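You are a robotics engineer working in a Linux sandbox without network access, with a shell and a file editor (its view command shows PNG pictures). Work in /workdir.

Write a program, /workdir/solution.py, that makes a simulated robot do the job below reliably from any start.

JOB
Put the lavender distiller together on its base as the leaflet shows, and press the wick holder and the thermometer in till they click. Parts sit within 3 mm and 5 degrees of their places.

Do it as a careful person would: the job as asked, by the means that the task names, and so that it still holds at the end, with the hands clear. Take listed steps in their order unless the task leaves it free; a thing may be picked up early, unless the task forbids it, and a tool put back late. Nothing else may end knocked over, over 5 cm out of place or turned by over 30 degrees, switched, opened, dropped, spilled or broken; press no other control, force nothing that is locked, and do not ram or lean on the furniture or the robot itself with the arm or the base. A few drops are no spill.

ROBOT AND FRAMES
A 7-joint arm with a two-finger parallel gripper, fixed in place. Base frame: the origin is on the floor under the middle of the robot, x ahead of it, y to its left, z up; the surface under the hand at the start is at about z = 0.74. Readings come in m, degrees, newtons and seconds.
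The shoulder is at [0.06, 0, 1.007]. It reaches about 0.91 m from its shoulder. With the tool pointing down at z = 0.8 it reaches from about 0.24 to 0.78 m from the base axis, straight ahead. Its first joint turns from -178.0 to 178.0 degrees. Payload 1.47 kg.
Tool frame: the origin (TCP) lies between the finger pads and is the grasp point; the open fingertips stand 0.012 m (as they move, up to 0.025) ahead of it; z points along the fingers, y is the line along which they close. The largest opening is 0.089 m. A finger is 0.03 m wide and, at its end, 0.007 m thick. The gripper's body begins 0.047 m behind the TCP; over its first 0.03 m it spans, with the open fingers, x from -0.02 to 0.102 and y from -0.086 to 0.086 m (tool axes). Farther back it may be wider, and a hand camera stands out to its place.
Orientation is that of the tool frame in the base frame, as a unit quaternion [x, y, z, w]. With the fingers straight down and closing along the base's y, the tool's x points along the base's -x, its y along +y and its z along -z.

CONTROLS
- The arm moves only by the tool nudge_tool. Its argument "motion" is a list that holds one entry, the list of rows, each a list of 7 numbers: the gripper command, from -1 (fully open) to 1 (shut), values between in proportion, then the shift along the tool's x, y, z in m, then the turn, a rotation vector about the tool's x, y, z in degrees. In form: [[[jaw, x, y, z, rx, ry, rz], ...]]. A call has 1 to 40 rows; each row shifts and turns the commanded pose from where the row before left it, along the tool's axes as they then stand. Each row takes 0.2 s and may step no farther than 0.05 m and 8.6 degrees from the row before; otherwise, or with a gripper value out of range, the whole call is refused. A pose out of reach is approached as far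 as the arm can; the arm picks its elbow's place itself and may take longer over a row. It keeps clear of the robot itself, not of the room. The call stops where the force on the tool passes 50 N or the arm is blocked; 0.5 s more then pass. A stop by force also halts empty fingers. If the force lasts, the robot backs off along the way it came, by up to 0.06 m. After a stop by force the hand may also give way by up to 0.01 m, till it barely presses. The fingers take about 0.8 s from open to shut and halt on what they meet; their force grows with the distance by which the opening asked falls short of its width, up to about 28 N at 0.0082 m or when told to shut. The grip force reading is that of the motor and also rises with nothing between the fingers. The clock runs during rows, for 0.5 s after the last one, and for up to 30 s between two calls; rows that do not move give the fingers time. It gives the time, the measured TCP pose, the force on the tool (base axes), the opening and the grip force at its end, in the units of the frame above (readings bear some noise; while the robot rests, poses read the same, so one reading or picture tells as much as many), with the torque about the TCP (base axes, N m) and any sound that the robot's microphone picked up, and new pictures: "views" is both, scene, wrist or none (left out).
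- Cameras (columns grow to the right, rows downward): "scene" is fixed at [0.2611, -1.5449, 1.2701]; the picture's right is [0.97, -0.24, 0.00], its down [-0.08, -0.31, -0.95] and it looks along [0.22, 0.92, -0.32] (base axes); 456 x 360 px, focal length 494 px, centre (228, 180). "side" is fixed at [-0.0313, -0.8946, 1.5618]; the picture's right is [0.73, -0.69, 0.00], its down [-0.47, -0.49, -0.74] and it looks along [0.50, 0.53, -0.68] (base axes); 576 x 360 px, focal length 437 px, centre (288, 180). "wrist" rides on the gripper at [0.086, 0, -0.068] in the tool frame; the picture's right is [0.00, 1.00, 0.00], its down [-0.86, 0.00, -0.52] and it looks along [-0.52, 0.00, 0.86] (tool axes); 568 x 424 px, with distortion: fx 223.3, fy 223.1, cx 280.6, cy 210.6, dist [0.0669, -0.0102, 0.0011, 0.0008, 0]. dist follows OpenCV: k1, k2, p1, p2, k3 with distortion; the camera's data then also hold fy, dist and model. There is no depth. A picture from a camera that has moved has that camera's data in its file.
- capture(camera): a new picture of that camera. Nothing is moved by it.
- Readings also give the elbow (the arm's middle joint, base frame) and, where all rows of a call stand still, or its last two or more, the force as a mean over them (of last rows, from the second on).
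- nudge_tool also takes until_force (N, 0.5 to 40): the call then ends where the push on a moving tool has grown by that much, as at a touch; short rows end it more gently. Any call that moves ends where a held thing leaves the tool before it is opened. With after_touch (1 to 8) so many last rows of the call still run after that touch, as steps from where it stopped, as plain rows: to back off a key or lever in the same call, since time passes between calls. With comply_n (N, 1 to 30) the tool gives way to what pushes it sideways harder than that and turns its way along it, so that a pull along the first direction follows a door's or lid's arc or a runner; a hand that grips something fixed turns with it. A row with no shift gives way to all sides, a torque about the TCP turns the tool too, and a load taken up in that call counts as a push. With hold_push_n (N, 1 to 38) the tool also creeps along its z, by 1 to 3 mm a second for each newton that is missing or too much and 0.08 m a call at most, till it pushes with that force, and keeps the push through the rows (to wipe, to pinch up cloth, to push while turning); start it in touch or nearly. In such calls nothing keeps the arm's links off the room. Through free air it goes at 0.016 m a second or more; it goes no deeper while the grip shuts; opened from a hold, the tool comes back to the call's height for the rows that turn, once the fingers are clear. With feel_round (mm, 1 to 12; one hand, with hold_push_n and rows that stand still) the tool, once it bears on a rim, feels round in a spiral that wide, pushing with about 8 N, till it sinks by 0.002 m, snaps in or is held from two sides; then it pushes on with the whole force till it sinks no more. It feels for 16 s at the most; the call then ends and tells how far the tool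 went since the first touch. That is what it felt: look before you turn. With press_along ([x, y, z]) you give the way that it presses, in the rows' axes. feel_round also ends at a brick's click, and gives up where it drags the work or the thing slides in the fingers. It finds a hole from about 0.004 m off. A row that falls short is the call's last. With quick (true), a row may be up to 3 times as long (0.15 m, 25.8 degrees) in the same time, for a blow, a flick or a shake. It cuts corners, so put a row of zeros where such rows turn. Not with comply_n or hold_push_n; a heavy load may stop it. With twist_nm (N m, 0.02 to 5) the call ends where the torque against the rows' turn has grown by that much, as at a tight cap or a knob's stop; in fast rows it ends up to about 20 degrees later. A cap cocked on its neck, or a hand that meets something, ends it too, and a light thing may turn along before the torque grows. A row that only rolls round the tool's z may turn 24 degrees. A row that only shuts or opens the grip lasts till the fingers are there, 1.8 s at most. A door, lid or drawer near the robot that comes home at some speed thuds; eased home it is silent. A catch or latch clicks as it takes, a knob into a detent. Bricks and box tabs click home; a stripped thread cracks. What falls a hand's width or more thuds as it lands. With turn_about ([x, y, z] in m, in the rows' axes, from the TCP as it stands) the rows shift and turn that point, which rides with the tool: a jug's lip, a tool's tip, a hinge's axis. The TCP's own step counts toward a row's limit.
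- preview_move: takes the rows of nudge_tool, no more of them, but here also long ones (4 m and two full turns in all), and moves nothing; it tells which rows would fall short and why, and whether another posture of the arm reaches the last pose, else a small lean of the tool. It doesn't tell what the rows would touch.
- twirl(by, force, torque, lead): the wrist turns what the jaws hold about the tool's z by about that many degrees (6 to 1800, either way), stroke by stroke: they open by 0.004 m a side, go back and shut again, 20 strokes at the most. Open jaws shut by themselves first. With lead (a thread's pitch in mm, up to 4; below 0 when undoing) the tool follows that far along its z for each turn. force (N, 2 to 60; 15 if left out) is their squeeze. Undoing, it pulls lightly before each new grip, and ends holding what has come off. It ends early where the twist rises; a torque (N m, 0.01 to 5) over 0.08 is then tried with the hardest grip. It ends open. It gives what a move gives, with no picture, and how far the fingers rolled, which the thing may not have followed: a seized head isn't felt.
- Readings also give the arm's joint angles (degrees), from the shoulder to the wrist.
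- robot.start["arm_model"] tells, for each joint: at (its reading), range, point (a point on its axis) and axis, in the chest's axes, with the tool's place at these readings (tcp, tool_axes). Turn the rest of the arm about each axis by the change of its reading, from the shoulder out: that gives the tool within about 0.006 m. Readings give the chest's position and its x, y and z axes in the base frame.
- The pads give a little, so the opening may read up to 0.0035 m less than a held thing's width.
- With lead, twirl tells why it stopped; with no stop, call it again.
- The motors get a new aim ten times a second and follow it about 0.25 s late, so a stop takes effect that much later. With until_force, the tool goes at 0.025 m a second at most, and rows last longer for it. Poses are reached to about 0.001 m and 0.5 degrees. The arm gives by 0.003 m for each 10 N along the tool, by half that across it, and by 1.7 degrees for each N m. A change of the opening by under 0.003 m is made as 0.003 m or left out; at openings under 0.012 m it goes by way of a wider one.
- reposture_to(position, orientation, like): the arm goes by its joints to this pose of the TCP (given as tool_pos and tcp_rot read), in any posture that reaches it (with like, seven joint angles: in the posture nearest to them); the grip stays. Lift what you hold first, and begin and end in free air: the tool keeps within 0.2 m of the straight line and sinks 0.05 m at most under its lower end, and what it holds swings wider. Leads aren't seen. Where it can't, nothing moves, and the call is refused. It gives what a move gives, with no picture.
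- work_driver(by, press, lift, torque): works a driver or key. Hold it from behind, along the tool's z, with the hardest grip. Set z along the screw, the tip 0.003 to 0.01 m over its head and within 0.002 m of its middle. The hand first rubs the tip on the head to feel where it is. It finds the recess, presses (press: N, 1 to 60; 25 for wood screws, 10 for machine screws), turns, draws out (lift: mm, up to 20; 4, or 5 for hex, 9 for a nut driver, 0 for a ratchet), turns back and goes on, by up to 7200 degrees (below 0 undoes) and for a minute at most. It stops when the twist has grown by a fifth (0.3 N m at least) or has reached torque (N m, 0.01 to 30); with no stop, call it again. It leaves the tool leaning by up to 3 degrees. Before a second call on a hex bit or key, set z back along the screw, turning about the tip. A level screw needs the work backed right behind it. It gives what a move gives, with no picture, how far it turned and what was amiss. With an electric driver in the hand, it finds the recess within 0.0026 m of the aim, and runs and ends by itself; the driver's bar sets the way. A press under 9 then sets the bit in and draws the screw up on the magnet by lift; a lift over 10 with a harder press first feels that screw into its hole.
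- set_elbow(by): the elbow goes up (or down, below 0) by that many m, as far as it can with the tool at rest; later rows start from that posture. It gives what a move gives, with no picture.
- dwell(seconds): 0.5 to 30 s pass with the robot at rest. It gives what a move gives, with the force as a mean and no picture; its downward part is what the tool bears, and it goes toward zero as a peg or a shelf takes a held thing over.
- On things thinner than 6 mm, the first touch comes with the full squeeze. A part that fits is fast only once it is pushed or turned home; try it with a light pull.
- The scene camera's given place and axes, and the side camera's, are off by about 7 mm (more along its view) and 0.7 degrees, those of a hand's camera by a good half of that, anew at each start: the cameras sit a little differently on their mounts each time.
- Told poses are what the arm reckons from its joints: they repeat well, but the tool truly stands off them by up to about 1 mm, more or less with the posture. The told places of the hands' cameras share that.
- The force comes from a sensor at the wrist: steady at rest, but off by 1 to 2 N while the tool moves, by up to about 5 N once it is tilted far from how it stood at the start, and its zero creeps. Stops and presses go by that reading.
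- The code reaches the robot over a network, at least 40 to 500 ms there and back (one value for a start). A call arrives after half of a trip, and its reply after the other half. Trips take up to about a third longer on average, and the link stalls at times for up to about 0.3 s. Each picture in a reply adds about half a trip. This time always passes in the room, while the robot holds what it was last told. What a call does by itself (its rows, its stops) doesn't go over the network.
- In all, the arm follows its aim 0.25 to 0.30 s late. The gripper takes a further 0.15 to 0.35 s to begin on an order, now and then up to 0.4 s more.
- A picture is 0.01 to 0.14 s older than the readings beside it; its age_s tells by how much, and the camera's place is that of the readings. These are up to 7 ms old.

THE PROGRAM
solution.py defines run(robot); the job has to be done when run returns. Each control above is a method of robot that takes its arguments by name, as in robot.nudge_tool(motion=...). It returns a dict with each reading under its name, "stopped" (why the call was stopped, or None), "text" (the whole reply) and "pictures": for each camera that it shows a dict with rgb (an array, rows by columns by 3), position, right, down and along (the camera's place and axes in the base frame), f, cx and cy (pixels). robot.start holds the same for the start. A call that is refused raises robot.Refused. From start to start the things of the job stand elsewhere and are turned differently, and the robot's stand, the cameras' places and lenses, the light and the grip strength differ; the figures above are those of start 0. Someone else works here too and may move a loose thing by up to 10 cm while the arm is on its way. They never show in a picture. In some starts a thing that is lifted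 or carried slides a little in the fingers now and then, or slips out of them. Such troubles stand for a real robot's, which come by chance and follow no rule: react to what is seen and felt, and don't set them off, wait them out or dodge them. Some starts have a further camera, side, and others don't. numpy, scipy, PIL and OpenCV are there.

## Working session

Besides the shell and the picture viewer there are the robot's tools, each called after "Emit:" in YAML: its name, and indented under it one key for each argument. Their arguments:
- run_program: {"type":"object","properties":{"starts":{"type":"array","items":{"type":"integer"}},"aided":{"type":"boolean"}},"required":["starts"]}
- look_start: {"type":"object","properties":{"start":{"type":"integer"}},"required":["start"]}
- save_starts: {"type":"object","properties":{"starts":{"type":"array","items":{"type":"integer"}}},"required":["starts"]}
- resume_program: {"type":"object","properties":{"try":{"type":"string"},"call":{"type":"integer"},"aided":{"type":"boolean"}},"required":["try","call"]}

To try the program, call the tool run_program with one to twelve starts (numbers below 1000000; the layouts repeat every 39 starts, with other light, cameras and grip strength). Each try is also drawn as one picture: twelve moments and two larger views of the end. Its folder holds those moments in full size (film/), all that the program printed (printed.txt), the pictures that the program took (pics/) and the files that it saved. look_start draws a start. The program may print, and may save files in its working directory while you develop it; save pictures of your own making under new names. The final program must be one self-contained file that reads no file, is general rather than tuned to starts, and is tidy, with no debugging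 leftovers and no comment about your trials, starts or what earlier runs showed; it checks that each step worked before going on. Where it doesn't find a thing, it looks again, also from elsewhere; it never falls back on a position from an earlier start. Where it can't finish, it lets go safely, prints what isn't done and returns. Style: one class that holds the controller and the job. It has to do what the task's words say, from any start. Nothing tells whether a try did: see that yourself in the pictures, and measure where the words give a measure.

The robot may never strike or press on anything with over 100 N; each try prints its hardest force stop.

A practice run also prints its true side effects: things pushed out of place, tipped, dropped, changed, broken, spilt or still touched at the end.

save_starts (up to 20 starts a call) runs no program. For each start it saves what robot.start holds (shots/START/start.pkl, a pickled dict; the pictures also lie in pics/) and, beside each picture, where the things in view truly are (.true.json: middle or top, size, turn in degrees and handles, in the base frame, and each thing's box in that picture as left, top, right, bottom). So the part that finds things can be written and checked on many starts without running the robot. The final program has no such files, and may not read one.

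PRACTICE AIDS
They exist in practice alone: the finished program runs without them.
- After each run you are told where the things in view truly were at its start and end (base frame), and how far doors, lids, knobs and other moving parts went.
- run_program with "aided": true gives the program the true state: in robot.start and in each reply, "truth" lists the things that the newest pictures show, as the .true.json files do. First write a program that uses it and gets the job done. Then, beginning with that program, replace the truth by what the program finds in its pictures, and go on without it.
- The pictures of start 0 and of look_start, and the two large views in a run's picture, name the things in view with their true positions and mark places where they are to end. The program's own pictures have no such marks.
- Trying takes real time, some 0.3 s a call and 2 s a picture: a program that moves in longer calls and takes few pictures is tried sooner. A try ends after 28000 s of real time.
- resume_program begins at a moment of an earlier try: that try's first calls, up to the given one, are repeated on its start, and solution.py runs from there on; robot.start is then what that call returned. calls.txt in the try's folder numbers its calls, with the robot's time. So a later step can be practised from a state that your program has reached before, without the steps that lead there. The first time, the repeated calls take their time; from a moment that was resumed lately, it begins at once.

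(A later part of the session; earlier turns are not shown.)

Emit:
run_program:
  starts: [118,139,129,141,74,5,9,10,11,13]
  aided: true

```text
start 118: the program ran to its end; ended at 1083 s after 619 calls; force stops 0; side effects: none; picture: runs/026_start118/film.png
truly, at the start (base frame, m): distiller base middle [0.501, 0.48, 0.776], turned 44.0 degrees; spirit burner middle [0.255, 0.488, 0.754], turned -60.0 degrees; oil flask middle [0.453, 0.123, 0.768], turned 54.0 degrees; small funnel middle [0.543, 0.161, 0.755], turned 167.0 degrees; cooler stand middle [0.768, 0.234, 0.791], turned -76.0 degrees; copper pot middle [0.37, 0.621, 0.782], turned -130.0 degrees; sieve plate middle [0.24, 0.766, 0.75], turned -85.0 degrees; copper column middle [0.291, 0.241, 0.776], turned -147.0 degrees; lavender basket middle [0.2, 0.349, 0.768], turned 20.0 degrees; onion helmet middle [0.148, 0.536, 0.775], turned -73.0 degrees; cooling bucket middle [0.602, 0.267, 0.779], turned -130.0 degrees; copper worm middle [0.354, 0.392, 0.766], turned 136.0 degrees; bucket lid middle [0.653, 0.079, 0.751], turned -41.0 degrees; swan neck middle [0.573, -0.014, 0.8], turned -45.0 degrees; wick holder middle [0.329, 0.457, 0.749], turned 148.0 degrees; thermometer middle [0.403, 0.205, 0.776], turned -45.0 degrees
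truly, at the end (base frame, m): distiller base middle [0.501, 0.48, 0.776], turned 44.0 degrees; spirit burner middle [0.446, 0.428, 0.77], turned -76.0 degrees; oil flask middle [0.553, 0.533, 0.784], turned 83.0 degrees; small funnel middle [0.553, 0.532, 0.815], turned -157.0 degrees; cooler stand middle [0.555, 0.533, 0.807], turned -76.0 degrees; copper pot middle [0.447, 0.428, 0.848], turned -145.0 degrees; sieve plate middle [0.447, 0.428, 0.889], turned -115.0 degrees; copper column middle [0.447, 0.428, 0.918], turned -147.0 degrees; lavender basket middle [0.447, 0.428, 0.934], turned -11.0 degrees; onion helmet middle [0.447, 0.428, 0.98], turned -104.0 degrees; cooling bucket middle [0.554, 0.533, 0.891], turned -72.0 degrees; copper worm middle [0.553, 0.533, 0.896], turned -175.0 degrees; bucket lid middle [0.554, 0.533, 0.935], turned -11.0 degrees; swan neck middle [0.5, 0.481, 0.994], turned 45.0 degrees; thermometer middle [0.518, 0.498, 1.046], turned -31.0 degrees; leaflet middle [0.895, 0.4, 0.873], turned -42.0 degrees
the worm is not where it was
the worm turned in the fingers
the base is not where it was
the worm cannot be set down as it is held
The distiller is assembled.
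calls 619 pics 184 real 1496 cpu 145 sim 1083.4 eye [ 1.3 -5.2  4.9] [-0.4  0.5 -0.4]

start 139: the program ran to its end; ended at 774 s after 441 calls; force stops 0; side effects: none; picture: runs/026_start139/film.png
truly, at the start (base frame, m): distiller base middle [0.653, -0.122, 0.776], turned 2.0 degrees; spirit burner middle [0.325, -0.276, 0.754], turned 42.0 degrees; oil flask middle [0.381, -0.601, 0.768], turned -61.0 degrees; small funnel middle [0.388, 0.069, 0.755], turned -120.0 degrees; cooler stand middle [0.619, -0.309, 0.791], turned 113.0 degrees; copper pot middle [0.706, 0.053, 0.782], turned -70.0 degrees; sieve plate middle [0.338, 0.177, 0.75], turned -73.0 degrees; copper column middle [0.547, 0.248, 0.776], turned 91.0 degrees; lavender basket middle [0.527, 0.07, 0.768], turned -71.0 degrees; onion helmet middle [0.52, 0.371, 0.775], turned 125.0 degrees; cooling bucket middle [0.426, -0.266, 0.779], turned 17.0 degrees; copper worm middle [0.473, -0.063, 0.767], turned -82.0 degrees; bucket lid middle [0.505, -0.539, 0.751], turned 36.0 degrees; swan neck middle [0.345, -0.465, 0.8], turned -90.0 degrees; wick holder middle [0.332, 0.26, 0.749], turned -179.0 degrees; thermometer middle [0.38, -0.19, 0.776], turned -90.0 degrees
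truly, at the end (base frame, m): distiller base middle [0.653, -0.122, 0.776], turned 2.0 degrees; spirit burner middle [0.578, -0.125, 0.77], turned 71.0 degrees; oil flask middle [0.728, -0.119, 0.784], turned -14.0 degrees; small funnel middle [0.728, -0.12, 0.815], turned -148.0 degrees; cooler stand middle [0.727, -0.12, 0.807], turned 121.0 degrees; copper pot middle [0.578, -0.124, 0.848], turned -84.0 degrees; sieve plate middle [0.579, -0.124, 0.889], turned -131.0 degrees; copper column middle [0.579, -0.124, 0.918], turned 48.0 degrees; lavender basket middle [0.579, -0.125, 0.934], turned -114.0 degrees; onion helmet middle [0.578, -0.125, 0.98], turned 66.0 degrees; cooling bucket middle [0.727, -0.119, 0.891], turned 93.0 degrees; copper worm middle [0.728, -0.119, 0.896], turned -90.0 degrees; bucket lid middle [0.728, -0.119, 0.935], turned 83.0 degrees; swan neck middle [0.653, -0.122, 0.994], turned 2.0 degrees; wick holder middle [0.578, -0.125, 0.789], turned 47.0 degrees; thermometer middle [0.678, -0.121, 1.046], turned -73.0 degrees
The distiller is assembled.
calls 441 pics 134 real 1033 cpu 96 sim 774.1 eye [ 0.9 -1.3  1.7] [-0.1  0.4  0.3]

start 129: the program ran to its end; ended at 1376 s after 750 calls; force stops 0; side effects: alembic thermometer on the floor; picture: runs/026_start129/film.png
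truly, at the start (base frame, m): distiller base middle [0.566, 0.459, 0.776], turned 45.0 degrees; spirit burner middle [0.326, 0.4, 0.754], turned 128.0 degrees; oil flask middle [0.878, 0.142, 0.768], turned 7.0 degrees; small funnel middle [0.261, 0.314, 0.755], turned 8.0 degrees; cooler stand middle [0.72, 0.32, 0.791], turned 114.0 degrees; copper pot middle [0.405, 0.598, 0.782], turned -56.0 degrees; sieve plate middle [0.282, 0.531, 0.75], turned -3.0 degrees; copper column middle [0.374, 0.457, 0.776], turned 121.0 degrees; lavender basket middle [0.163, 0.568, 0.768], turned 123.0 degrees; onion helmet middle [0.343, 0.736, 0.775], turned 174.0 degrees; cooling bucket middle [0.613, 0.165, 0.779], turned -125.0 degrees; copper worm middle [0.477, 0.128, 0.797], turned -26.0 degrees; bucket lid middle [0.745, 0.056, 0.751], turned 116.0 degrees; swan neck middle [0.644, -0.014, 0.8], turned -45.0 degrees; wick holder middle [0.252, 0.463, 0.749], turned 22.0 degrees; thermometer middle [0.474, 0.205, 0.776], turned -45.0 degrees
truly, at the end (base frame, m): distiller base middle [0.566, 0.459, 0.776], turned 45.0 degrees; spirit burner middle [0.513, 0.406, 0.77], turned 96.0 degrees; oil flask middle [0.619, 0.513, 0.784], turned 23.0 degrees; small funnel middle [0.619, 0.513, 0.815], turned -7.0 degrees; cooler stand middle [0.62, 0.512, 0.807], turned 165.0 degrees; copper pot middle [0.513, 0.407, 0.848], turned -70.0 degrees; sieve plate middle [0.513, 0.408, 0.889], turned -17.0 degrees; copper column middle [0.512, 0.407, 0.918], turned 122.0 degrees; lavender basket middle [0.512, 0.408, 0.934], turned 95.0 degrees; onion helmet middle [0.513, 0.407, 0.98], turned 144.0 degrees; cooling bucket middle [0.62, 0.512, 0.891], turned -81.0 degrees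; copper worm middle [0.62, 0.513, 0.897], turned 10.0 degrees; bucket lid middle [0.62, 0.512, 0.935], turned 162.0 degrees; swan neck middle [0.567, 0.46, 1.001], turned 44.0 degrees; wick holder middle [0.513, 0.406, 0.789], turned 12.0 degrees; thermometer middle [0.871, 0.546, 0.006], turned 105.0 degrees
the burner cannot be set down as it is held
the flask does not go in
the swan neck cannot be set down as it is held
the arm was stopped: reposture_to was refused: it found no way there; nothing moved
nothing is there to bear the part
the fingers missed the thermometer
the thermometer cannot be taken as it seems to lie
the thermometer is not where it seemed to be
the thermometer is not where it seemed to be
DBG ABORT the thermometer is not where it seemed to be
Not done: thermometer
calls 749 pics 214 real 1809 cpu 148 sim 1376.2 eye [-1.8  3.9  3.6] [ 0.1  0.3 -0.2]

start 141: the program ran to its end; ended at 732 s after 423 calls; force stops 0; side effects: none; picture: runs/026_start141/film.png
truly, at the start (base frame, m): distiller base middle [0.501, 0.378, 0.776], turned -26.0 degrees; spirit burner middle [0.198, 0.316, 0.754], turned 144.0 degrees; oil flask middle [0.488, 0.118, 0.768], turned 0.0 degrees; small funnel middle [0.403, 0.107, 0.755], turned -63.0 degrees; cooler stand middle [0.72, 0.255, 0.791], turned -26.0 degrees; copper pot middle [0.447, 0.685, 0.782], turned 34.0 degrees; sieve plate middle [0.061, 0.59, 0.75], turned -88.0 degrees; copper column middle [0.173, 0.503, 0.776], turned -45.0 degrees; lavender basket middle [0.303, 0.518, 0.768], turned -165.0 degrees; onion helmet middle [0.208, 0.71, 0.775], turned -96.0 degrees; cooling bucket middle [0.631, 0.15, 0.779], turned 99.0 degrees; copper worm middle [0.229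, 0.408, 0.797], turned 129.0 degrees; bucket lid middle [0.818, 0.144, 0.751], turned 36.0 degrees; swan neck middle [0.573, -0.014, 0.8], turned -45.0 degrees; wick holder middle [0.248, 0.346, 0.749], turned 69.0 degrees; thermometer middle [0.403, 0.205, 0.776], turned -45.0 degrees
truly, at the end (base frame, m): distiller base middle [0.501, 0.378, 0.776], turned -26.0 degrees; spirit burner middle [0.434, 0.411, 0.77], turned -167.0 degrees; oil flask middle [0.569, 0.345, 0.784], turned 19.0 degrees; small funnel middle [0.569, 0.345, 0.815], turned -44.0 degrees; cooler stand middle [0.569, 0.345, 0.807], turned -26.0 degrees; copper pot middle [0.435, 0.411, 0.848], turned 23.0 degrees; sieve plate middle [0.435, 0.411, 0.889], turned -144.0 degrees; copper column middle [0.435, 0.41, 0.918], turned -72.0 degrees; lavender basket middle [0.436, 0.411, 0.934], turned 168.0 degrees; onion helmet middle [0.435, 0.41, 0.98], turned -122.0 degrees; cooling bucket middle [0.569, 0.345, 0.891], turned 133.0 degrees; copper worm middle [0.569, 0.345, 0.896], turned 88.0 degrees; bucket lid middle [0.569, 0.345, 0.935], turned 55.0 degrees; swan neck middle [0.502, 0.377, 0.994], turned -25.0 degrees; thermometer middle [0.525, 0.367, 1.046], turned -41.0 degrees
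The distiller is assembled.
calls 423 pics 131 real 1079 cpu 107 sim 732.4 eye [ 0.2 -0.5  6. ] [-0.4  0.1 -0.1]

start 74: the program ran to its end; ended at 805 s after 470 calls; force stops 0; side effects: none; picture: runs/026_start74/film.png
truly, at the start (base frame, m): distiller base middle [0.559, 0.276, 0.776], turned -45.0 degrees; spirit burner middle [0.445, 0.461, 0.754], turned -36.0 degrees; oil flask middle [0.374, 0.132, 0.768], turned -107.0 degrees; small funnel middle [0.569, 0.014, 0.755], turned -168.0 degrees; cooler stand middle [0.852, 0.071, 0.791], turned 40.0 degrees; copper pot middle [0.39, 0.559, 0.782], turned 123.0 degrees; sieve plate middle [0.21, 0.333, 0.75], turned 46.0 degrees; copper column middle [0.642, 0.38, 0.776], turned 20.0 degrees; lavender basket middle [0.293, 0.281, 0.768], turned 140.0 degrees; onion helmet middle [0.185, 0.466, 0.775], turned 12.0 degrees; cooling bucket middle [0.659, 0.066, 0.779], turned 55.0 degrees; copper worm middle [0.494, 0.243, 0.782], turned 115.0 degrees; bucket lid middle [0.78, -0.047, 0.751], turned -71.0 degrees; swan neck middle [0.679, -0.12, 0.8], turned -45.0 degrees; wick holder middle [0.359, 0.352, 0.749], turned -139.0 degrees; thermometer middle [0.509, 0.099, 0.776], turned -45.0 degrees
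truly, at the end (base frame, m): distiller base middle [0.559, 0.276, 0.776], turned -45.0 degrees; spirit burner middle [0.506, 0.329, 0.77], turned -33.0 degrees; oil flask middle [0.611, 0.222, 0.784], turned -122.0 degrees; small funnel middle [0.612, 0.222, 0.815], turned -144.0 degrees; cooler stand middle [0.612, 0.223, 0.807], turned 75.0 degrees; copper pot middle [0.506, 0.329, 0.848], turned 94.0 degrees; sieve plate middle [0.507, 0.329, 0.889], turned 30.0 degrees; copper column middle [0.506, 0.328, 0.918], turned 19.0 degrees; lavender basket middle [0.506, 0.328, 0.934], turned 125.0 degrees; onion helmet middle [0.506, 0.329, 0.98], turned -37.0 degrees; cooling bucket middle [0.612, 0.223, 0.891], turned 68.0 degrees; copper worm middle [0.613, 0.223, 0.896], turned -51.0 degrees; bucket lid middle [0.612, 0.223, 0.935], turned -27.0 degrees; swan neck middle [0.56, 0.275, 0.994], turned -44.0 degrees; thermometer middle [0.577, 0.258, 1.046], turned -29.0 degrees
the pot moved
The distiller is assembled.
calls 470 pics 144 real 1133 cpu 102 sim 805.2 eye [ 0.2 -2.5 -1.2] [-0.3 -0.1 -0. ]

start 5: the program ran to its end; ended at 713 s after 406 calls; force stops 0; side effects: none; picture: runs/026_start5/film.png
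truly, at the start (base frame, m): distiller base middle [0.558, 0.337, 0.776], turned -37.0 degrees; spirit burner middle [0.347, 0.349, 0.754], turned 142.0 degrees; oil flask middle [0.823, 0.049, 0.768], turned -131.0 degrees; small funnel middle [0.172, 0.344, 0.755], turned 148.0 degrees; cooler stand middle [0.772, 0.184, 0.791], turned -36.0 degrees; copper pot middle [0.375, 0.482, 0.782], turned -46.0 degrees; sieve plate middle [0.468, 0.598, 0.75], turned -51.0 degrees; copper column middle [0.26, 0.41, 0.776], turned -22.0 degrees; lavender basket middle [0.363, 0.689, 0.768], turned 90.0 degrees; onion helmet middle [0.227, 0.55, 0.775], turned -41.0 degrees; cooling bucket middle [0.645, 0.095, 0.779], turned -71.0 degrees; copper worm middle [0.368, 0.154, 0.797], turned -39.0 degrees; bucket lid middle [0.457, 0.059, 0.751], turned 136.0 degrees; swan neck middle [0.644, -0.085, 0.8], turned -45.0 degrees; wick holder middle [0.297, 0.282, 0.749], turned 96.0 degrees; thermometer middle [0.474, 0.134, 0.776], turned -45.0 degrees
truly, at the end (base frame, m): distiller base middle [0.558, 0.337, 0.776], turned -37.0 degrees; spirit burner middle [0.497, 0.382, 0.77], turned 149.0 degrees; oil flask middle [0.617, 0.291, 0.784], turned -108.0 degrees; small funnel middle [0.617, 0.291, 0.815], turned 105.0 degrees; cooler stand middle [0.617, 0.291, 0.807], turned -37.0 degrees; copper pot middle [0.499, 0.383, 0.848], turned -69.0 degrees; sieve plate middle [0.499, 0.383, 0.889], turned -73.0 degrees; copper column middle [0.498, 0.382, 0.918], turned -45.0 degrees; lavender basket middle [0.498, 0.382, 0.934], turned 67.0 degrees; onion helmet middle [0.497, 0.382, 0.98], turned -76.0 degrees; cooling bucket middle [0.617, 0.291, 0.891], turned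 -49.0 degrees; copper worm middle [0.617, 0.291, 0.896], turned -34.0 degrees; bucket lid middle [0.617, 0.291, 0.935], turned 159.0 degrees; swan neck middle [0.557, 0.336, 0.994], turned -37.0 degrees; wick holder middle [0.497, 0.382, 0.789], turned 4.0 degrees; thermometer middle [0.577, 0.321, 1.046], turned -22.0 degrees
The distiller is assembled.
calls 406 pics 125 real 1010 cpu 89 sim 713.2 eye [ 4.5  1.  -1.4] [0.2 0.1 0.3]

start 9: the program ran to its end; ended at 852 s after 448 calls; force stops 0; side effects: none; picture: runs/026_start9/film.png
truly, at the start (base frame, m): distiller base middle [0.538, 0.39, 0.776], turned -49.0 degrees; spirit burner middle [0.437, 0.15, 0.754], turned 31.0 degrees; oil flask middle [0.509, 0.119, 0.768], turned -3.0 degrees; small funnel middle [0.335, 0.418, 0.755], turned 66.0 degrees; cooler stand middle [0.747, 0.267, 0.791], turned -76.0 degrees; copper pot middle [0.363, 0.574, 0.782], turned -90.0 degrees; sieve plate middle [0.207, 0.388, 0.75], turned 27.0 degrees; copper column middle [0.275, 0.318, 0.776], turned 139.0 degrees; lavender basket middle [0.248, 0.469, 0.768], turned -84.0 degrees; onion helmet middle [0.2, 0.684, 0.775], turned 129.0 degrees; cooling bucket middle [0.656, 0.164, 0.779], turned -51.0 degrees; copper worm middle [0.356, 0.236, 0.797], turned 15.0 degrees; bucket lid middle [0.798, 0.108, 0.751], turned 32.0 degrees; swan neck middle [0.644, -0.014, 0.8], turned -45.0 degrees; wick holder middle [0.415, 0.337, 0.749], turned 124.0 degrees; thermometer middle [0.474, 0.205, 0.776], turned -45.0 degrees
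truly, at the end (base frame, m): distiller base middle [0.538, 0.39, 0.776], turned -49.0 degrees; spirit burner middle [0.49, 0.447, 0.77], turned 63.0 degrees; oil flask middle [0.588, 0.333, 0.784], turned 8.0 degrees; small funnel middle [0.587, 0.332, 0.815], turned 32.0 degrees; cooler stand middle [0.587, 0.333, 0.807], turned -49.0 degrees; copper pot middle [0.489, 0.447, 0.848], turned -109.0 degrees; sieve plate middle [0.49, 0.447, 0.889], turned 8.0 degrees; copper column middle [0.49, 0.446, 0.918], turned 119.0 degrees; lavender basket middle [0.49, 0.446, 0.934], turned -138.0 degrees; onion helmet middle [0.49, 0.445, 0.98], turned 96.0 degrees; cooling bucket middle [0.588, 0.333, 0.891], turned -24.0 degrees; copper worm middle [0.589, 0.334, 0.896], turned 11.0 degrees; bucket lid middle [0.588, 0.334, 0.935], turned 57.0 degrees; swan neck middle [0.54, 0.389, 0.994], turned -49.0 degrees; wick holder middle [0.49, 0.447, 0.789], turned 102.0 degrees; thermometer middle [0.556, 0.37, 1.046], turned -35.0 degrees
the wick holder slipped out of the fingers
The distiller is assembled.
calls 448 pics 136 real 1165 cpu 98 sim 851.5 eye [ 0.8  4.1 -1. ] [-0.1 -0.1 -0.2]

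start 10: the program ran to its end; ended at 878 s after 436 calls; force stops 0; side effects: none; picture: runs/026_start10/film.png
truly, at the start (base frame, m): distiller base middle [0.732, 0.076, 0.776], turned 162.0 degrees; spirit burner middle [0.665, 0.247, 0.754], turned 24.0 degrees; oil flask middle [0.398, -0.167, 0.768], turned -36.0 degrees; small funnel middle [0.376, 0.047, 0.755], turned 92.0 degrees; cooler stand middle [0.653, -0.197, 0.791], turned 163.0 degrees; copper pot middle [0.574, 0.428, 0.782], turned 178.0 degrees; sieve plate middle [0.381, 0.355, 0.75], turned -59.0 degrees; copper column middle [0.476, 0.295, 0.776], turned -99.0 degrees; lavender basket middle [0.748, 0.447, 0.768], turned -180.0 degrees; onion helmet middle [0.425, 0.454, 0.775], turned -162.0 degrees; cooling bucket middle [0.502, -0.192, 0.779], turned 71.0 degrees; copper worm middle [0.398, 0.182, 0.797], turned -98.0 degrees; bucket lid middle [0.587, -0.44, 0.751], turned -111.0 degrees; swan neck middle [0.395, -0.315, 0.8], turned -90.0 degrees; wick holder middle [0.517, 0.22, 0.749], turned -34.0 degrees; thermometer middle [0.43, -0.04, 0.776], turned -90.0 degrees
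truly, at the end (base frame, m): distiller base middle [0.732, 0.076, 0.776], turned 162.0 degrees; spirit burner middle [0.803, 0.052, 0.77], turned 5.0 degrees; oil flask middle [0.661, 0.1, 0.784], turned 6.0 degrees; small funnel middle [0.66, 0.099, 0.815], turned 85.0 degrees; cooler stand middle [0.66, 0.1, 0.807], turned 162.0 degrees; copper pot middle [0.803, 0.052, 0.848], turned 130.0 degrees; sieve plate middle [0.803, 0.051, 0.889], turned -138.0 degrees; copper column middle [0.803, 0.052, 0.918], turned -133.0 degrees; lavender basket middle [0.803, 0.052, 0.934], turned 162.0 degrees; onion helmet middle [0.802, 0.052, 0.98], turned 153.0 degrees; cooling bucket middle [0.66, 0.1, 0.891], turned 114.0 degrees; copper worm middle [0.66, 0.099, 0.896], turned -122.0 degrees; bucket lid middle [0.661, 0.099, 0.935], turned -69.0 degrees; swan neck middle [0.73, 0.076, 0.994], turned 161.0 degrees; wick holder middle [0.803, 0.052, 0.789], turned 19.0 degrees; thermometer middle [0.707, 0.084, 1.046], turned -79.0 degrees
the burner moved
The distiller is assembled.
calls 436 pics 135 real 1217 cpu 102 sim 878.1 eye [-0.4  2.6  3.7] [-0.3 -0.4  0.2]

start 11: the program ran to its end; ended at 946 s after 428 calls; force stops 0; side effects: none; picture: runs/026_start11/film.png
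truly, at the start (base frame, m): distiller base middle [0.608, 0.331, 0.776], turned -57.0 degrees; spirit burner middle [0.37, 0.419, 0.754], turned -142.0 degrees; oil flask middle [0.508, 0.083, 0.768], turned -73.0 degrees; small funnel middle [0.608, 0.132, 0.755], turned -106.0 degrees; cooler stand middle [0.817, 0.191, 0.791], turned 129.0 degrees; copper pot middle [0.43, 0.524, 0.782], turned -47.0 degrees; sieve plate middle [0.232, 0.399, 0.75], turned -71.0 degrees; copper column middle [0.382, 0.151, 0.776], turned -113.0 degrees; lavender basket middle [0.276, 0.539, 0.768], turned 103.0 degrees; onion helmet middle [0.311, 0.322, 0.775], turned -17.0 degrees; cooling bucket middle [0.88, 0.066, 0.779], turned 120.0 degrees; copper worm middle [0.636, 0.06, 0.797], turned 48.0 degrees; bucket lid middle [0.834, -0.051, 0.751], turned -54.0 degrees; swan neck middle [0.714, -0.085, 0.8], turned -45.0 degrees; wick holder middle [0.696, 0.166, 0.749], turned 49.0 degrees; thermometer middle [0.544, 0.134, 0.776], turned -45.0 degrees
truly, at the end (base frame, m): distiller base middle [0.608, 0.331, 0.776], turned -57.0 degrees; spirit burner middle [0.567, 0.393, 0.77], turned -141.0 degrees; oil flask middle [0.65, 0.268, 0.784], turned -70.0 degrees; small funnel middle [0.65, 0.269, 0.815], turned -18.0 degrees; cooler stand middle [0.65, 0.269, 0.807], turned -176.0 degrees; copper pot middle [0.567, 0.394, 0.848], turned -74.0 degrees; sieve plate middle [0.567, 0.394, 0.889], turned -82.0 degrees; copper column middle [0.567, 0.394, 0.918], turned -109.0 degrees; lavender basket middle [0.568, 0.394, 0.934], turned 64.0 degrees; onion helmet middle [0.567, 0.393, 0.98], turned 77.0 degrees; cooling bucket middle [0.65, 0.268, 0.891], turned 138.0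 degrees; copper worm middle [0.65, 0.268, 0.896], turned 69.0 degrees; bucket lid middle [0.649, 0.268, 0.935], turned -21.0 degrees; swan neck middle [0.609, 0.331, 0.994], turned -56.0 degrees; wick holder middle [0.567, 0.393, 0.789], turned 113.0 degrees; thermometer middle [0.623, 0.31, 1.046], turned -26.0 degrees
the funnel moved
The distiller is assembled.
calls 428 pics 132 real 1223 cpu 91 sim 946.0 eye [ 2.9  4.1 -2.2] [-0.3 -0.   0.1]

start 13: the program ran to its end; ended at 983 s after 513 calls; force stops 0; side effects: none; picture: runs/026_start13/film.png
truly, at the start (base frame, m): distiller base middle [0.584, -0.157, 0.776], turned 74.0 degrees; spirit burner middle [0.325, 0.067, 0.754], turned -47.0 degrees; oil flask middle [0.302, -0.282, 0.768], turned -8.0 degrees; small funnel middle [0.362, -0.312, 0.755], turned 106.0 degrees; cooler stand middle [0.617, -0.404, 0.791], turned -107.0 degrees; copper pot middle [0.604, 0.082, 0.782], turned -97.0 degrees; sieve plate middle [0.46, 0.06, 0.75], turned -137.0 degrees; copper column middle [0.353, 0.167, 0.776], turned -41.0 degrees; lavender basket middle [0.559, 0.2, 0.768], turned -163.0 degrees; onion helmet middle [0.651, 0.235, 0.775], turned -102.0 degrees; cooling bucket middle [0.451, -0.389, 0.779], turned -165.0 degrees; copper worm middle [0.336, -0.053, 0.797], turned -46.0 degrees; bucket lid middle [0.649, -0.562, 0.751], turned 123.0 degrees; swan neck middle [0.345, -0.515, 0.8], turned -90.0 degrees; wick holder middle [0.37, -0.388, 0.749], turned -46.0 degrees; thermometer middle [0.38, -0.24, 0.776], turned -90.0 degrees
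truly, at the end (base frame, m): distiller base middle [0.584, -0.157, 0.776], turned 74.0 degrees; spirit burner middle [0.564, -0.229, 0.77], turned -84.0 degrees; oil flask middle [0.605, -0.085, 0.784], turned 20.0 degrees; small funnel middle [0.606, -0.086, 0.815], turned 120.0 degrees; cooler stand middle [0.605, -0.085, 0.807], turned -166.0 degrees; copper pot middle [0.565, -0.23, 0.848], turned -142.0 degrees; sieve plate middle [0.565, -0.23, 0.889], turned 178.0 degrees; copper column middle [0.565, -0.23, 0.918], turned -102.0 degrees; lavender basket middle [0.565, -0.23, 0.934], turned 147.0 degrees; onion helmet middle [0.565, -0.229, 0.98], turned -145.0 degrees; cooling bucket middle [0.605, -0.084, 0.891], turned -120.0 degrees; copper worm middle [0.605, -0.085, 0.896], turned -37.0 degrees; bucket lid middle [0.606, -0.085, 0.935], turned 150.0 degrees; swan neck middle [0.585, -0.158, 0.994], turned 75.0 degrees; thermometer middle [0.592, -0.134, 1.046], turned -76.0 degrees; leaflet middle [0.849, -0.428, 0.873], turned -88.0 degrees
the basket slipped out of the fingers
The distiller is assembled.
calls 513 pics 144 real 1301 cpu 101 sim 982.9 eye [ 2.9 -0.8  3.6] [-0.1  0.  -0.4]
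```

```bash
cd /workdir/runs; cut -c1-230 026_start129/notes.txt | grep -n "" | awk -F: '{print}' | grep -i "##\|swan\|therm\|plan burner\|load burner\|flask" | grep -v "refine.*q 0.[6-9].*zzz" | head -150
```

```text
12:33 refine swan neck moved [-0.1 -2.1 -0.2] [-0.  0.  0.] q 0.67 e 1.3 vs truth [-0.   3.7 -0.8]
16:33 refine flask moved [ 0.  -3.2  0.1] [-0. -0.  0.] q 0.52 e 1.6 vs truth [1.  5.4 0.1]
18:33 refine thermometer moved [ 1.3 -1.5  0. ] [ 0. -0.  0.] q 0.78 e 2.6 vs truth [ 0.2  3.5 -0.1]
20:33 plan burner True cost 1.8 lean 0 [ 57.   5.   0. 119.   0.  55.  -3.]
24:45 load burner moved [-0.1  0.   0.1] q 0.30 alt [-0.4  0.   2. ] [ 0.  -0.1 -0. ] q 0.31  vs truth [ 0.6 -0.5  0.9] tilt 0.1/0.0
26:## the burner cannot be set down as it is held
27:49 load burner moved [ 0.2  0.2 -0.1] q 0.36 alt [ 1.2  0.1 -1.5] [-0.   0.1 -0. ] q 0.40  vs truth [-5.7 -2.2 -1.5] tilt 0.2/33.0
34:73 plan burner True cost 1.8 lean 0 [ 56.   6.   0. 119.  -0.  55.  41.]
38:83 load burner moved [-0.2  0.   0.2] q 0.35 alt [-0.3  0.1 -0.7] [-0.  -0.3 -0. ] q 0.37  vs truth [-0.  -0.6 -0.3] tilt 0.3/0.0
40:85 load burner moved [-0.2 -0.2  0.5] q 0.35 alt [-0.5 -0.3  1.8] [ 0.1 -0.6  0. ] q 0.48 SLID vs truth [ 0.6 -1.1  0.7] tilt 0.3/1.0
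46:92 plan flask True cost 1.5 lean 32 [10. 56.  0. 50.  4. 42. -8.]
47:95 refine flask moved [-2.1 -0.1 -0. ] [-0.  0.  0.] q 0.67 e 2.9 vs truth [-1.   5.3  0.1]
48:97 refine flask moved [0.3 0.4 0.4] [-0.  -0.2  0. ] q 0.76 e 2.9 vs truth [-0.8  5.7  0.5]
49:99 width flask 17.9 of 18.0
50:101 load flask moved [-0.2 -0.4  0.1] q 0.51 alt [ 0.2 -0.4 -0.5] [ 0.2 -0.   0.1] q 0.52  vs truth [ 0.5 -3.8  0.8] tilt 0.3/2.0
51:103 load flask moved [ 0.7 -0.1 -0.2] q 0.47 alt [ 2.2 -0.5 -2.1] [0.3 0.3 0.1] q 0.66 SLID vs truth [ 0.6 -3.1  0.1] tilt 0.1/2.0
53:105 sink flask [0.  0.1 3.3] [0.0, 0.1, 0.0] [0.11, -0.1, 0.01]
54:107 load flask moved [ 0.5  0.1 -0.1] q 0.68 alt [ 1.8  0.1 -1.9] [-0.1  0.4 -0. ] q 0.73  vs truth [ 3.  -3.7 -2. ] tilt 0.3/2.0
55:108 sink flask [0.4 0.3 3.6] [-0.4, -0.2, -0.2] [0.09, -0.11, 0.0]
56:110 sink flask [-0.5  0.3  3.6] [-0.3, 0.0, 0.0] [0.08, -0.06, 0.01]
57:112 sink flask [0.4 0.5 3.6] [-0.5, -0.3, 0.1] [0.09, -0.11, 0.0]
58:114 sink flask [0.3 0.5 3.5] [-0.3, -0.4, 0.1] [0.13, -0.1, 0.02]
59:116 sink flask [0.4 0.1 3.5] [0.0, -0.1, 0.6] [0.07, -0.08, 0.01]
60:118 sink flask [0.1 0.2 3.2] [-0.3, -0.4, 0.0] [0.09, -0.09, 0.0]
61:120 sink flask [-0.4  0.2  3.3] [-0.5, -0.2, 0.1] [0.11, -0.06, 0.02]
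62:122 load flask moved [ 0.7 -0.3 -0.3] q 0.70 alt [ 1.9 -0.2 -1.7] [ 0.   0.5 -0. ] q 0.76  vs truth [ 3.2 -3.7 -1.9] tilt 0.1/0.0
63:123 sink flask [-0.5 -0.3  4.1] [-0.8, -0.1, -0.3] [0.06, -0.09, 0.0]
64:125 sink flask [ 0.1 -0.4  4. ] [-0.4, -1.0, -0.2] [0.12, -0.07, 0.03]
65:127 sink flask [ 0.8 -0.7  3.9] [0.3, -1.3, 0.0] [0.04, -0.13, 0.01]
66:129 sink flask [ 0.3 -0.3  7.2] [1.6, -1.6, -0.5] [-0.03, -0.17, -0.03]
67:131 sink flask [0.9 0.2 3.7] [0.8, 0.0, 0.9] [0.1, -0.08, 0.02]
68:133 sink flask [1.1 0.6 3.9] [0.2, 0.2, -0.1] [0.07, -0.11, 0.0]
69:135 sink flask [-0.2  0.5  3.9] [-0.5, 0.8, 0.4] [0.06, -0.03, 0.02]
70:137 load flask moved [ 1.  -0.6  0.1] q 0.55 alt [ 2.  -0.7 -0.9] [0.5 1.4 0.1] q 0.81 SLID vs truth [ 3.3 -4.1 -2.2] tilt 1.0/2.0
71:138 sink flask [-0.4  1.3  5.6] [-0.7, 2.3, -0.2] [0.17, 0.03, 0.06]
72:140 sink flask [0.2 0.7 6.1] [-1.0, 0.8, 0.2] [0.11, 0.03, 0.03]
73:142 sink flask [ 0.4 -0.2  6.6] [-0.6, -0.4, 0.1] [0.06, -0.06, 0.01]
74:144 sink flask [ 0.1 -1.1  6.5] [0.5, -0.5, -0.1] [0.04, -0.1, 0.01]
75:146 sink flask [ 0.4 -0.8  9.6] [1.1, -1.4, -0.3] [0.03, -0.11, -0.01]
76:148 sink flask [-1.5  1.3 11.9] [-0.4, 0.0, 0.3] [0.12, -0.01, 0.03]
77:150 sink flask [ 1.4 -1.1 10.9] [-0.1, -0.2, 0.4] [0.06, -0.03, 0.01]
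78:152 load flask moved [-0.9 -0.5 -0.3] q 0.60 alt [-0.8 -0.5 -0.8] [ 0.4 -0.7  0.1] q 0.72  vs truth [ 4.2 -4.1 -3.7] tilt 0.7/4.0
79:153 sink flask [ 0.2 -0.2 11.7] [-0.1, -0.6, 0.3] [0.07, -0.01, 0.03]
80:155 sink flask [ 0.3  0.5 11.5] [-0.2, -0.1, 0.3] [0.03, -0.05, 0.01]
81:157 sink flask [ 0.1  0.  11.7] [0.1, -0.1, 0.2] [0.07, -0.06, 0.03]
82:159 sink flask [ 0.8  0.2 11.9] [-0.1, -0.5, 0.4] [0.06, -0.06, 0.03]
83:161 sink flask [ 0.2  0.  12.4] [-0.1, -0.2, 0.1] [0.06, -0.04, 0.03]
84:163 sink flask [ 0.5  0.  12.6] [0.0, -0.5, 0.3] [0.07, -0.01, 0.05]
85:165 sink flask [ 0.6 -0.6 12.5] [0.1, -0.6, 0.2] [0.09, 0.0, 0.05]
86:## the flask does not go in
87:168 load flask moved [-0.4  0.2  0.1] q 0.29 alt [-1.9  0.1  1.8] [-0.1 -0.5 -0. ] q 0.30  vs truth [ 4.9 -3.8 -3.8] tilt 0.3/3.0
88:170 sink flask [0.5 0.7 6. ] [0.3, -0.6, 0.6] [0.04, -0.01, 0.06]
89:175 identify flask 1.08 tilt 0 off 0; 0.86 tilt 179 off 179; 0.43 tilt 90 off 90;
90:175 refine flask moved [-0.  -0.   0.3] [-0.1 -0.  -0. ] q 0.75 e 2.9 vs truth [-0.9  5.5  1. ]
91:175 plan flask True cost 1.4 lean 32 [10. 56.  0. 51.  4. 41. -7.]
92:178 refine flask moved [ 0.3 -0.4  0. ] [-0.  0. -0.] q 0.66 e 2.9 vs truth [-0.6  5.1  1. ]
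93:180 refine flask moved [-0.3  0.7  0.3] [ 0.  0. -0.] q 0.72 e 2.9 vs truth [-0.9  5.8  1.3]
94:182 width flask 16.8 of 18.0
95:184 load flask moved [-0.4 -0.3 -0.2] q 0.24 alt [-2.1 -0.6  1.7] [ 0.3 -0.7  0.2] q 0.36 SLID vs truth [ 1.3 -3.5 -0.2] tilt 0.3/0.0
96:186 load flask moved [ 0.6 -0.2  0.1] q 0.55 alt [ 0.  -0.3  1.2] [0.2 0.2 0.1] q 0.64  vs truth [ 1.6 -4.8 -1.1] tilt 0.1/0.0
98:188 sink flask [ 0.  -0.2  1.8] [0.4, -0.3, 0.6] [0.04, -0.04, 0.03]
99:193 placed flask free [-0.7  1.4  3.8] tilt 0.6 q 0.86 true [73.9 -2.8 16.3] tilt 0.0 seen [75.2 -0.1 16. ]
100:193 refine flask moved [-0.7  1.2  0.2] [ 0.  -0.1  0. ] q 0.62 e 1.6 vs truth [-1.7  4.1 -0.1]
140:269 refine flask moved [ 0.2  0.  -0. ] [ 0. -0.  0.] q 0.73 e 1.3 vs truth [-1.5  4.1 -0.1]
248:444 plan swan neck True cost 0.8 lean 7 [  2.  19.   0. 102.  -7.  54.  50.]
249:449 refine swan neck moved [ 0.1 -0.3  0. ] [-0.   0.  -0.3] q 0.83 e 3.0 vs truth [ 0.1  3.4 -0.8]
250:451 refine swan neck moved [0.3 0.4 0.2] [ 0.  -0.2  0.1] q 0.79 e 3.0 vs truth [ 0.2  3.8 -0.6]
251:453 width swan neck 9.6 of 9.6
252:455 load swan neck moved [-0.  0.  0.] q 0.23 alt [ 2.2 -3.2  0.6] [1.7 2.6 1.1] q 0.45 SLID vs truth [-2.  -1.7 -0.1] tilt 0.3/2.0
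253:455 swung swan neck [-48.8  38.4  19.7] [31.2 37.6  2.2] q 0.45 -> 0.47
254:## the swan neck cannot be set down as it is held
255:457 load swan neck moved [-0.2 -0.   0. ] q 0.32 alt [-3.1 -0.   0.9] [-0.5 -1.1 -0.5] q 0.54 SLID vs truth [-2.5 -3.8  0.3] tilt 0.3/4.0
256:459 sink swan neck [-0.4  1.2  6.6] [1.5, 0.4, 1.2] [0.14, 0.09, -0.03]
257:464 refine swan neck moved [0.5 0.3 0.1] [ 0.2 -0.2 -0. ] q 0.63 e 3.2 vs truth [ 0.1  6.5 -8.5]
258:464 plan swan neck True cost 0.7 lean 15 [  3.  16.   0. 108. -16.  46.  58.]
259:467 refine swan neck moved [ 0.9 -0.8 -0. ] [-0.1  0.1 -0.3] q 0.68 e 3.2 vs truth [ 1.1  5.8 -8.5]
260:469 refine swan neck moved [ 0.  -0.3 -0. ] [0.  0.  0.3] q 0.68 e 3.1 vs truth [ 1.1  5.5 -8.6]
261:471 width swan neck 9.6 of 9.6
262:473 load swan neck moved [-0.3  0.2 -0.1] q 0.37 alt [-1.2  2.3 -1. ] [-1.8 -0.2 -0.1] q 0.38  vs truth [-5.1 -3.6  7.2] tilt 0.3/5.0
263:473 swung swan neck [-41.7  37.1  17.8] [28.1 31.7  1.2] q 0.37 -> 0.51
264:## the arm was stopped: reposture_to was refused: it found no way there; nothing moved
265:479 load swan neck moved [-0.  0.  0.] q 0.51 alt [5.1 0.2 5.4] [-0.   5.5 -0.2] q 0.61 SLID vs truth [-22.7  -4.8  -1.5] tilt 0.1/41.0
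266:485 refine swan neck moved [1.7 0.8 0.1] [-0.1  0.  -0.5] q 0.16 e 0.1 vs truth [-20.7  28.   50.5]
267:495 found swan neck 16425 e 3.1 q 0.59 at [646.9 -85.4] tilt 88 vs truth [ 0.4  1.  -1.1] tilt 89
268:503 identify swan neck 0.98 tilt 87 off 90;
269:503 refine swan neck moved [-0.2  0.1  0.4] [-0.4  0.2  0.2] q 0.59 e 2.9 vs truth [-0.4  1.2  0. ]
270:503 plan swan neck True cost 2.1 lean 27 [  9.  30.   0.  88. -32.  63.  71.]
271:507 refine swan neck moved [ 2.4  0.1 -0. ] [ 0.2 -0.1  0.5] q 0.71 e 3.0 vs truth [1.6 1.4 0.2]
272:509 refine swan neck moved [0.1 1.  1. ] [-0.6  0.2 -0.3] q 0.63 e 3.0 vs truth [2.  2.3 0.7]
273:511 width swan neck 10.0 of 9.6
274:513 load swan neck moved [-0.1 -0.2 -0.4] q 0.49 alt [ 0.2 -0.1 -3.2] [-1.9  0.5  0. ] q 0.76 SLID vs truth [ 0.2 -0.8 -1.2] tilt 88.0/90.0
275:518 load swan neck moved [1.1 0.2 1. ] q 0.69 alt [1.7 0.7 0.5] [-1.4 -0.1 -0.5] q 0.76 SLID vs truth [-1.2 -0.2  2.8] tilt 0.6/1.0
278:520 sink swan neck [-0.4 -0.8  4. ] [0.2, -0.8, 2.4] [-0.02, 0.09, 0.02]
279:522 load swan neck moved [ 0.7  0.1 -0.1] q 0.18 alt [ 3.1 -0.3 -1.1] [ 0.2  2.3 -0.7] q 0.46 SLID vs truth [-1.5  2.3  3.1] tilt 0.8/4.0
280:522 swung swan neck [ 0.2 -0.5  0.2] [-0.  -0.2 -0.4] q 0.46 -> 0.43
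281:523 sink swan neck [-0.2 -0.2  3.8] [0.5, -1.2, 1.4] [-0.02, 0.04, 0.02]
282:525 sink swan neck [-0.8 -0.3  4.2] [0.4, -1.0, 0.8] [0.0, 0.06, 0.02]
283:527 sink swan neck [-0.3 -0.5  3.4] [0.4, -1.3, 1.3] [-0.04, 0.03, 0.04]
284:531 placed swan neck free [-0.4  0.7  0.7] tilt 2.3 q 0.33 true [ -3.   -0.7 207.3] tilt 5.0 seen [  1.4   1.3 200.2]
285:531 refine swan neck moved [-0.4 -0.6  0.4] [-0.1  0.1 -0.5] q 0.29 e 1.0 vs truth [-2.1  0.7 -6.5]
286:544 refine swan neck moved [0.2 0.6 0.7] [ 0.1 -0.2  0.7] q 0.39 e 2.6 vs truth [-1.8  1.7 -6.1]
287:544 plan thermometer True cost 0.7 lean 24 [ 27. -11.   0. 147.   4.  20.  -7.]
288:550 refine thermometer moved [-0.8  1.1  0. ] [ 0. -0. -0.] q 0.81 e 2.8 vs truth [-0.7  4.7 -0. ]
289:552 refine thermometer moved [-0.1  0.1  0.1] [0.1 0.  0. ] q 0.78 e 2.5 vs truth [-0.8  4.7  0.1]
290:554 width thermometer 12.3 of 12.4
291:556 load thermometer moved [-0.1 -0.  -0.2] q 0.43 alt [ 0.2 -0.  -0.8] [ 0.  -0.2  0. ] q 0.49  vs truth [ 0.2 -1.6  1.2] tilt 0.3/1.0
292:561 load thermometer moved [0.  0.  0.1] q 0.34 alt [-0.7 -0.   2. ] [0.  0.1 0. ] q 0.49 SLID vs truth [ 1.3 -1.7  0.8] tilt 0.3/1.0
294:561 refine swan neck moved [-0.3  0.7 -0. ] [-0.1 -0.  -0.1] q 0.58 e 2.4 vs truth [-2.1  2.5 -6.2]
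295:563 sink thermometer [-0.4  0.  16.7] [0.6, -0.7, 1.6] [0.04, 0.16, 0.08]
296:565 load thermometer moved [-0.3 -0.1 -0.1] q 0.49 alt [-1.1 -0.1  0.9] [ 0.  -0.5  0. ] q 0.52  vs truth [-0.1 -1.5  2.8] tilt 0.4/1.0
297:566 sink thermometer [ 0.  -0.  16.6] [0.7, -0.7, 1.7] [0.04, 0.14, 0.08]
298:568 sink thermometer [-0.3 -0.5 16.8] [0.8, -1.0, 1.8] [0.06, 0.19, 0.09]
299:570 sink thermometer [-0.1 -0.1 16.5] [0.4, -0.9, 1.7] [0.04, 0.14, 0.06]
300:572 sink thermometer [-0.2  0.1 16.9] [0.8, -0.8, 1.7] [0.08, 0.15, 0.09]
301:574 sink thermometer [-0.  -0.  16.6] [0.8, -0.7, 1.7] [0.07, 0.15, 0.08]
302:576 sink thermometer [ 0.2 -0.  16.6] [0.7, -0.8, 1.7] [0.04, 0.18, 0.08]
303:578 sink thermometer [-0.4 -0.5 16.7] [0.3, -0.5, 1.7] [0.01, 0.12, 0.04]
304:580 load thermometer moved [-0.3 -0.1 -0.1] q 0.46 alt [ 0.2 -0.1 -1.3] [ 0.  -0.3  0. ] q 0.50  vs truth [ 0.4 -2.   2.5] tilt 0.3/2.0
305:581 sink thermometer [-0.3  0.  16.8] [0.5, -1.2, 1.5] [0.09, 0.14, 0.09]
306:583 sink thermometer [-0.6 -0.1 16.9] [0.8, -0.9, 1.5] [0.08, 0.16, 0.09]
307:585 sink thermometer [-0.3 -0.1 16.9] [0.5, -1.1, 1.5] [0.08, 0.14, 0.09]
308:587 sink thermometer [ 0.1 -0.4 16.6] [0.6, -0.7, 1.7] [0.03, 0.17, 0.08]
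309:589 sink thermometer [-0.   0.1 16.6] [1.0, -0.7, 1.8] [0.04, 0.19, 0.09]
310:591 sink thermometer [ 0.  -0.4 16.5] [0.4, -0.8, 1.6] [0.04, 0.13, 0.07]
311:593 sink thermometer [-0.2 -0.6 16.6] [0.6, -0.7, 1.7] [0.04, 0.15, 0.07]
312:595 load thermometer moved [-0.1 -0.1 -0.1] q 0.53 alt [ 0.1 -0.1 -0.8] [ 0.  -0.3  0. ] q 0.55  vs truth [-0.1 -1.5  2.7] tilt 0.3/2.0
313:596 sink thermometer [-0.  -0.2 16.7] [0.4, -0.9, 1.7] [0.03, 0.15, 0.07]
314:598 sink thermometer [ 0.1 -0.2 16.7] [0.7, -0.6, 1.7] [0.04, 0.15, 0.07]
315:600 sink thermometer [-0.2 -0.3 16.8] [0.7, -1.1, 1.2] [0.08, 0.16, 0.09]
316:602 sink thermometer [-0.2  0.1  6.9] [0.7, -0.9, 1.7] [0.03, 0.19, 0.08]
317:603 press thermometer 10 [ 0.3 -0.5  0. ]  z 1.0777 [0.6, -1.1, 1.9] true z [[0.777, 0.8], [1.03, 1.082]]
318:605 press thermometer 18 [ 0.2 -0.2  0. ]  z 1.0775 [0.4, -1.3, 16.8] true z [[0.777, 0.8], [1.029, 1.082]]
319:607 press thermometer 26 [ 0.5 -0.7  0. ]  z 1.0774 [1.0, -0.8, 19.2] true z [[0.777, 0.8], [1.029, 1.082]]
320:## nothing is there to bear the part
321:615 plan thermometer True cost 0.7 lean 24 [43. 31.  0. 62.  1. 63. -3.]
322:619 refine thermometer moved [-1.2  0.3  0. ] [-0.  0. -0.] q 0.32 e -0.2 vs truth [-289.   -60.1 1040.4]
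323:621 refine thermometer moved [-0.2  0.1 -0. ] [-0. -0. -0.] q 0.33 e -0.3 vs truth [-289.2  -60.  1040.4]
324:623 width thermometer 0.0 of 12.4
325:## the fingers missed the thermometer
326:633 identify thermometer 0.31 tilt 179 off 90; 0.31 tilt 90 off 64; 0.29 tilt 89 off 45;
327:633 swung thermometer [ 0.8 -1.6 -3.9] [0.8 0.6 2.8] q 0.41 -> 0.60
328:633 refine thermometer moved [ 0.  -0.2 -0. ] [ 0.1 -0.  -0. ] q 0.59 e -0.8 vs truth [-290.7  -68.  1036.4]
329:## the thermometer cannot be taken as it seems to lie
330:654 swung thermometer [ 1.4  0.8 -2.9] [ 4.7 -1.3  5.2] q 0.45 -> 0.50
331:654 swung thermometer [ 1.2 -0.7 -3.4] [ 0.1 -0.7 -0.9] q 0.37 -> 0.41
332:654 place thermometer q 0.45 e -0.8 [ 1.3 -3.2  0.1] [ 0.1 -0.1  0. ]
333:718 found thermometer 610 e 2.2 q 0.53 at [606.4 921.8] tilt 89 vs truth [-247.7  356.4  760.1] tilt 89
334:718 identify thermometer 0.04 tilt 89 off 153; 0.00 tilt 0 off 89; 0.00 tilt 89 off 129;
335:718 swung thermometer [0. 0. 0.] [0. 0. 0.] q 0.00 -> 0.00
336:718 refine thermometer moved [0. 0. 0.] [0. 0. 0.] q 0.00 e 0.0 vs truth [-247.7  356.4  760.1]
```

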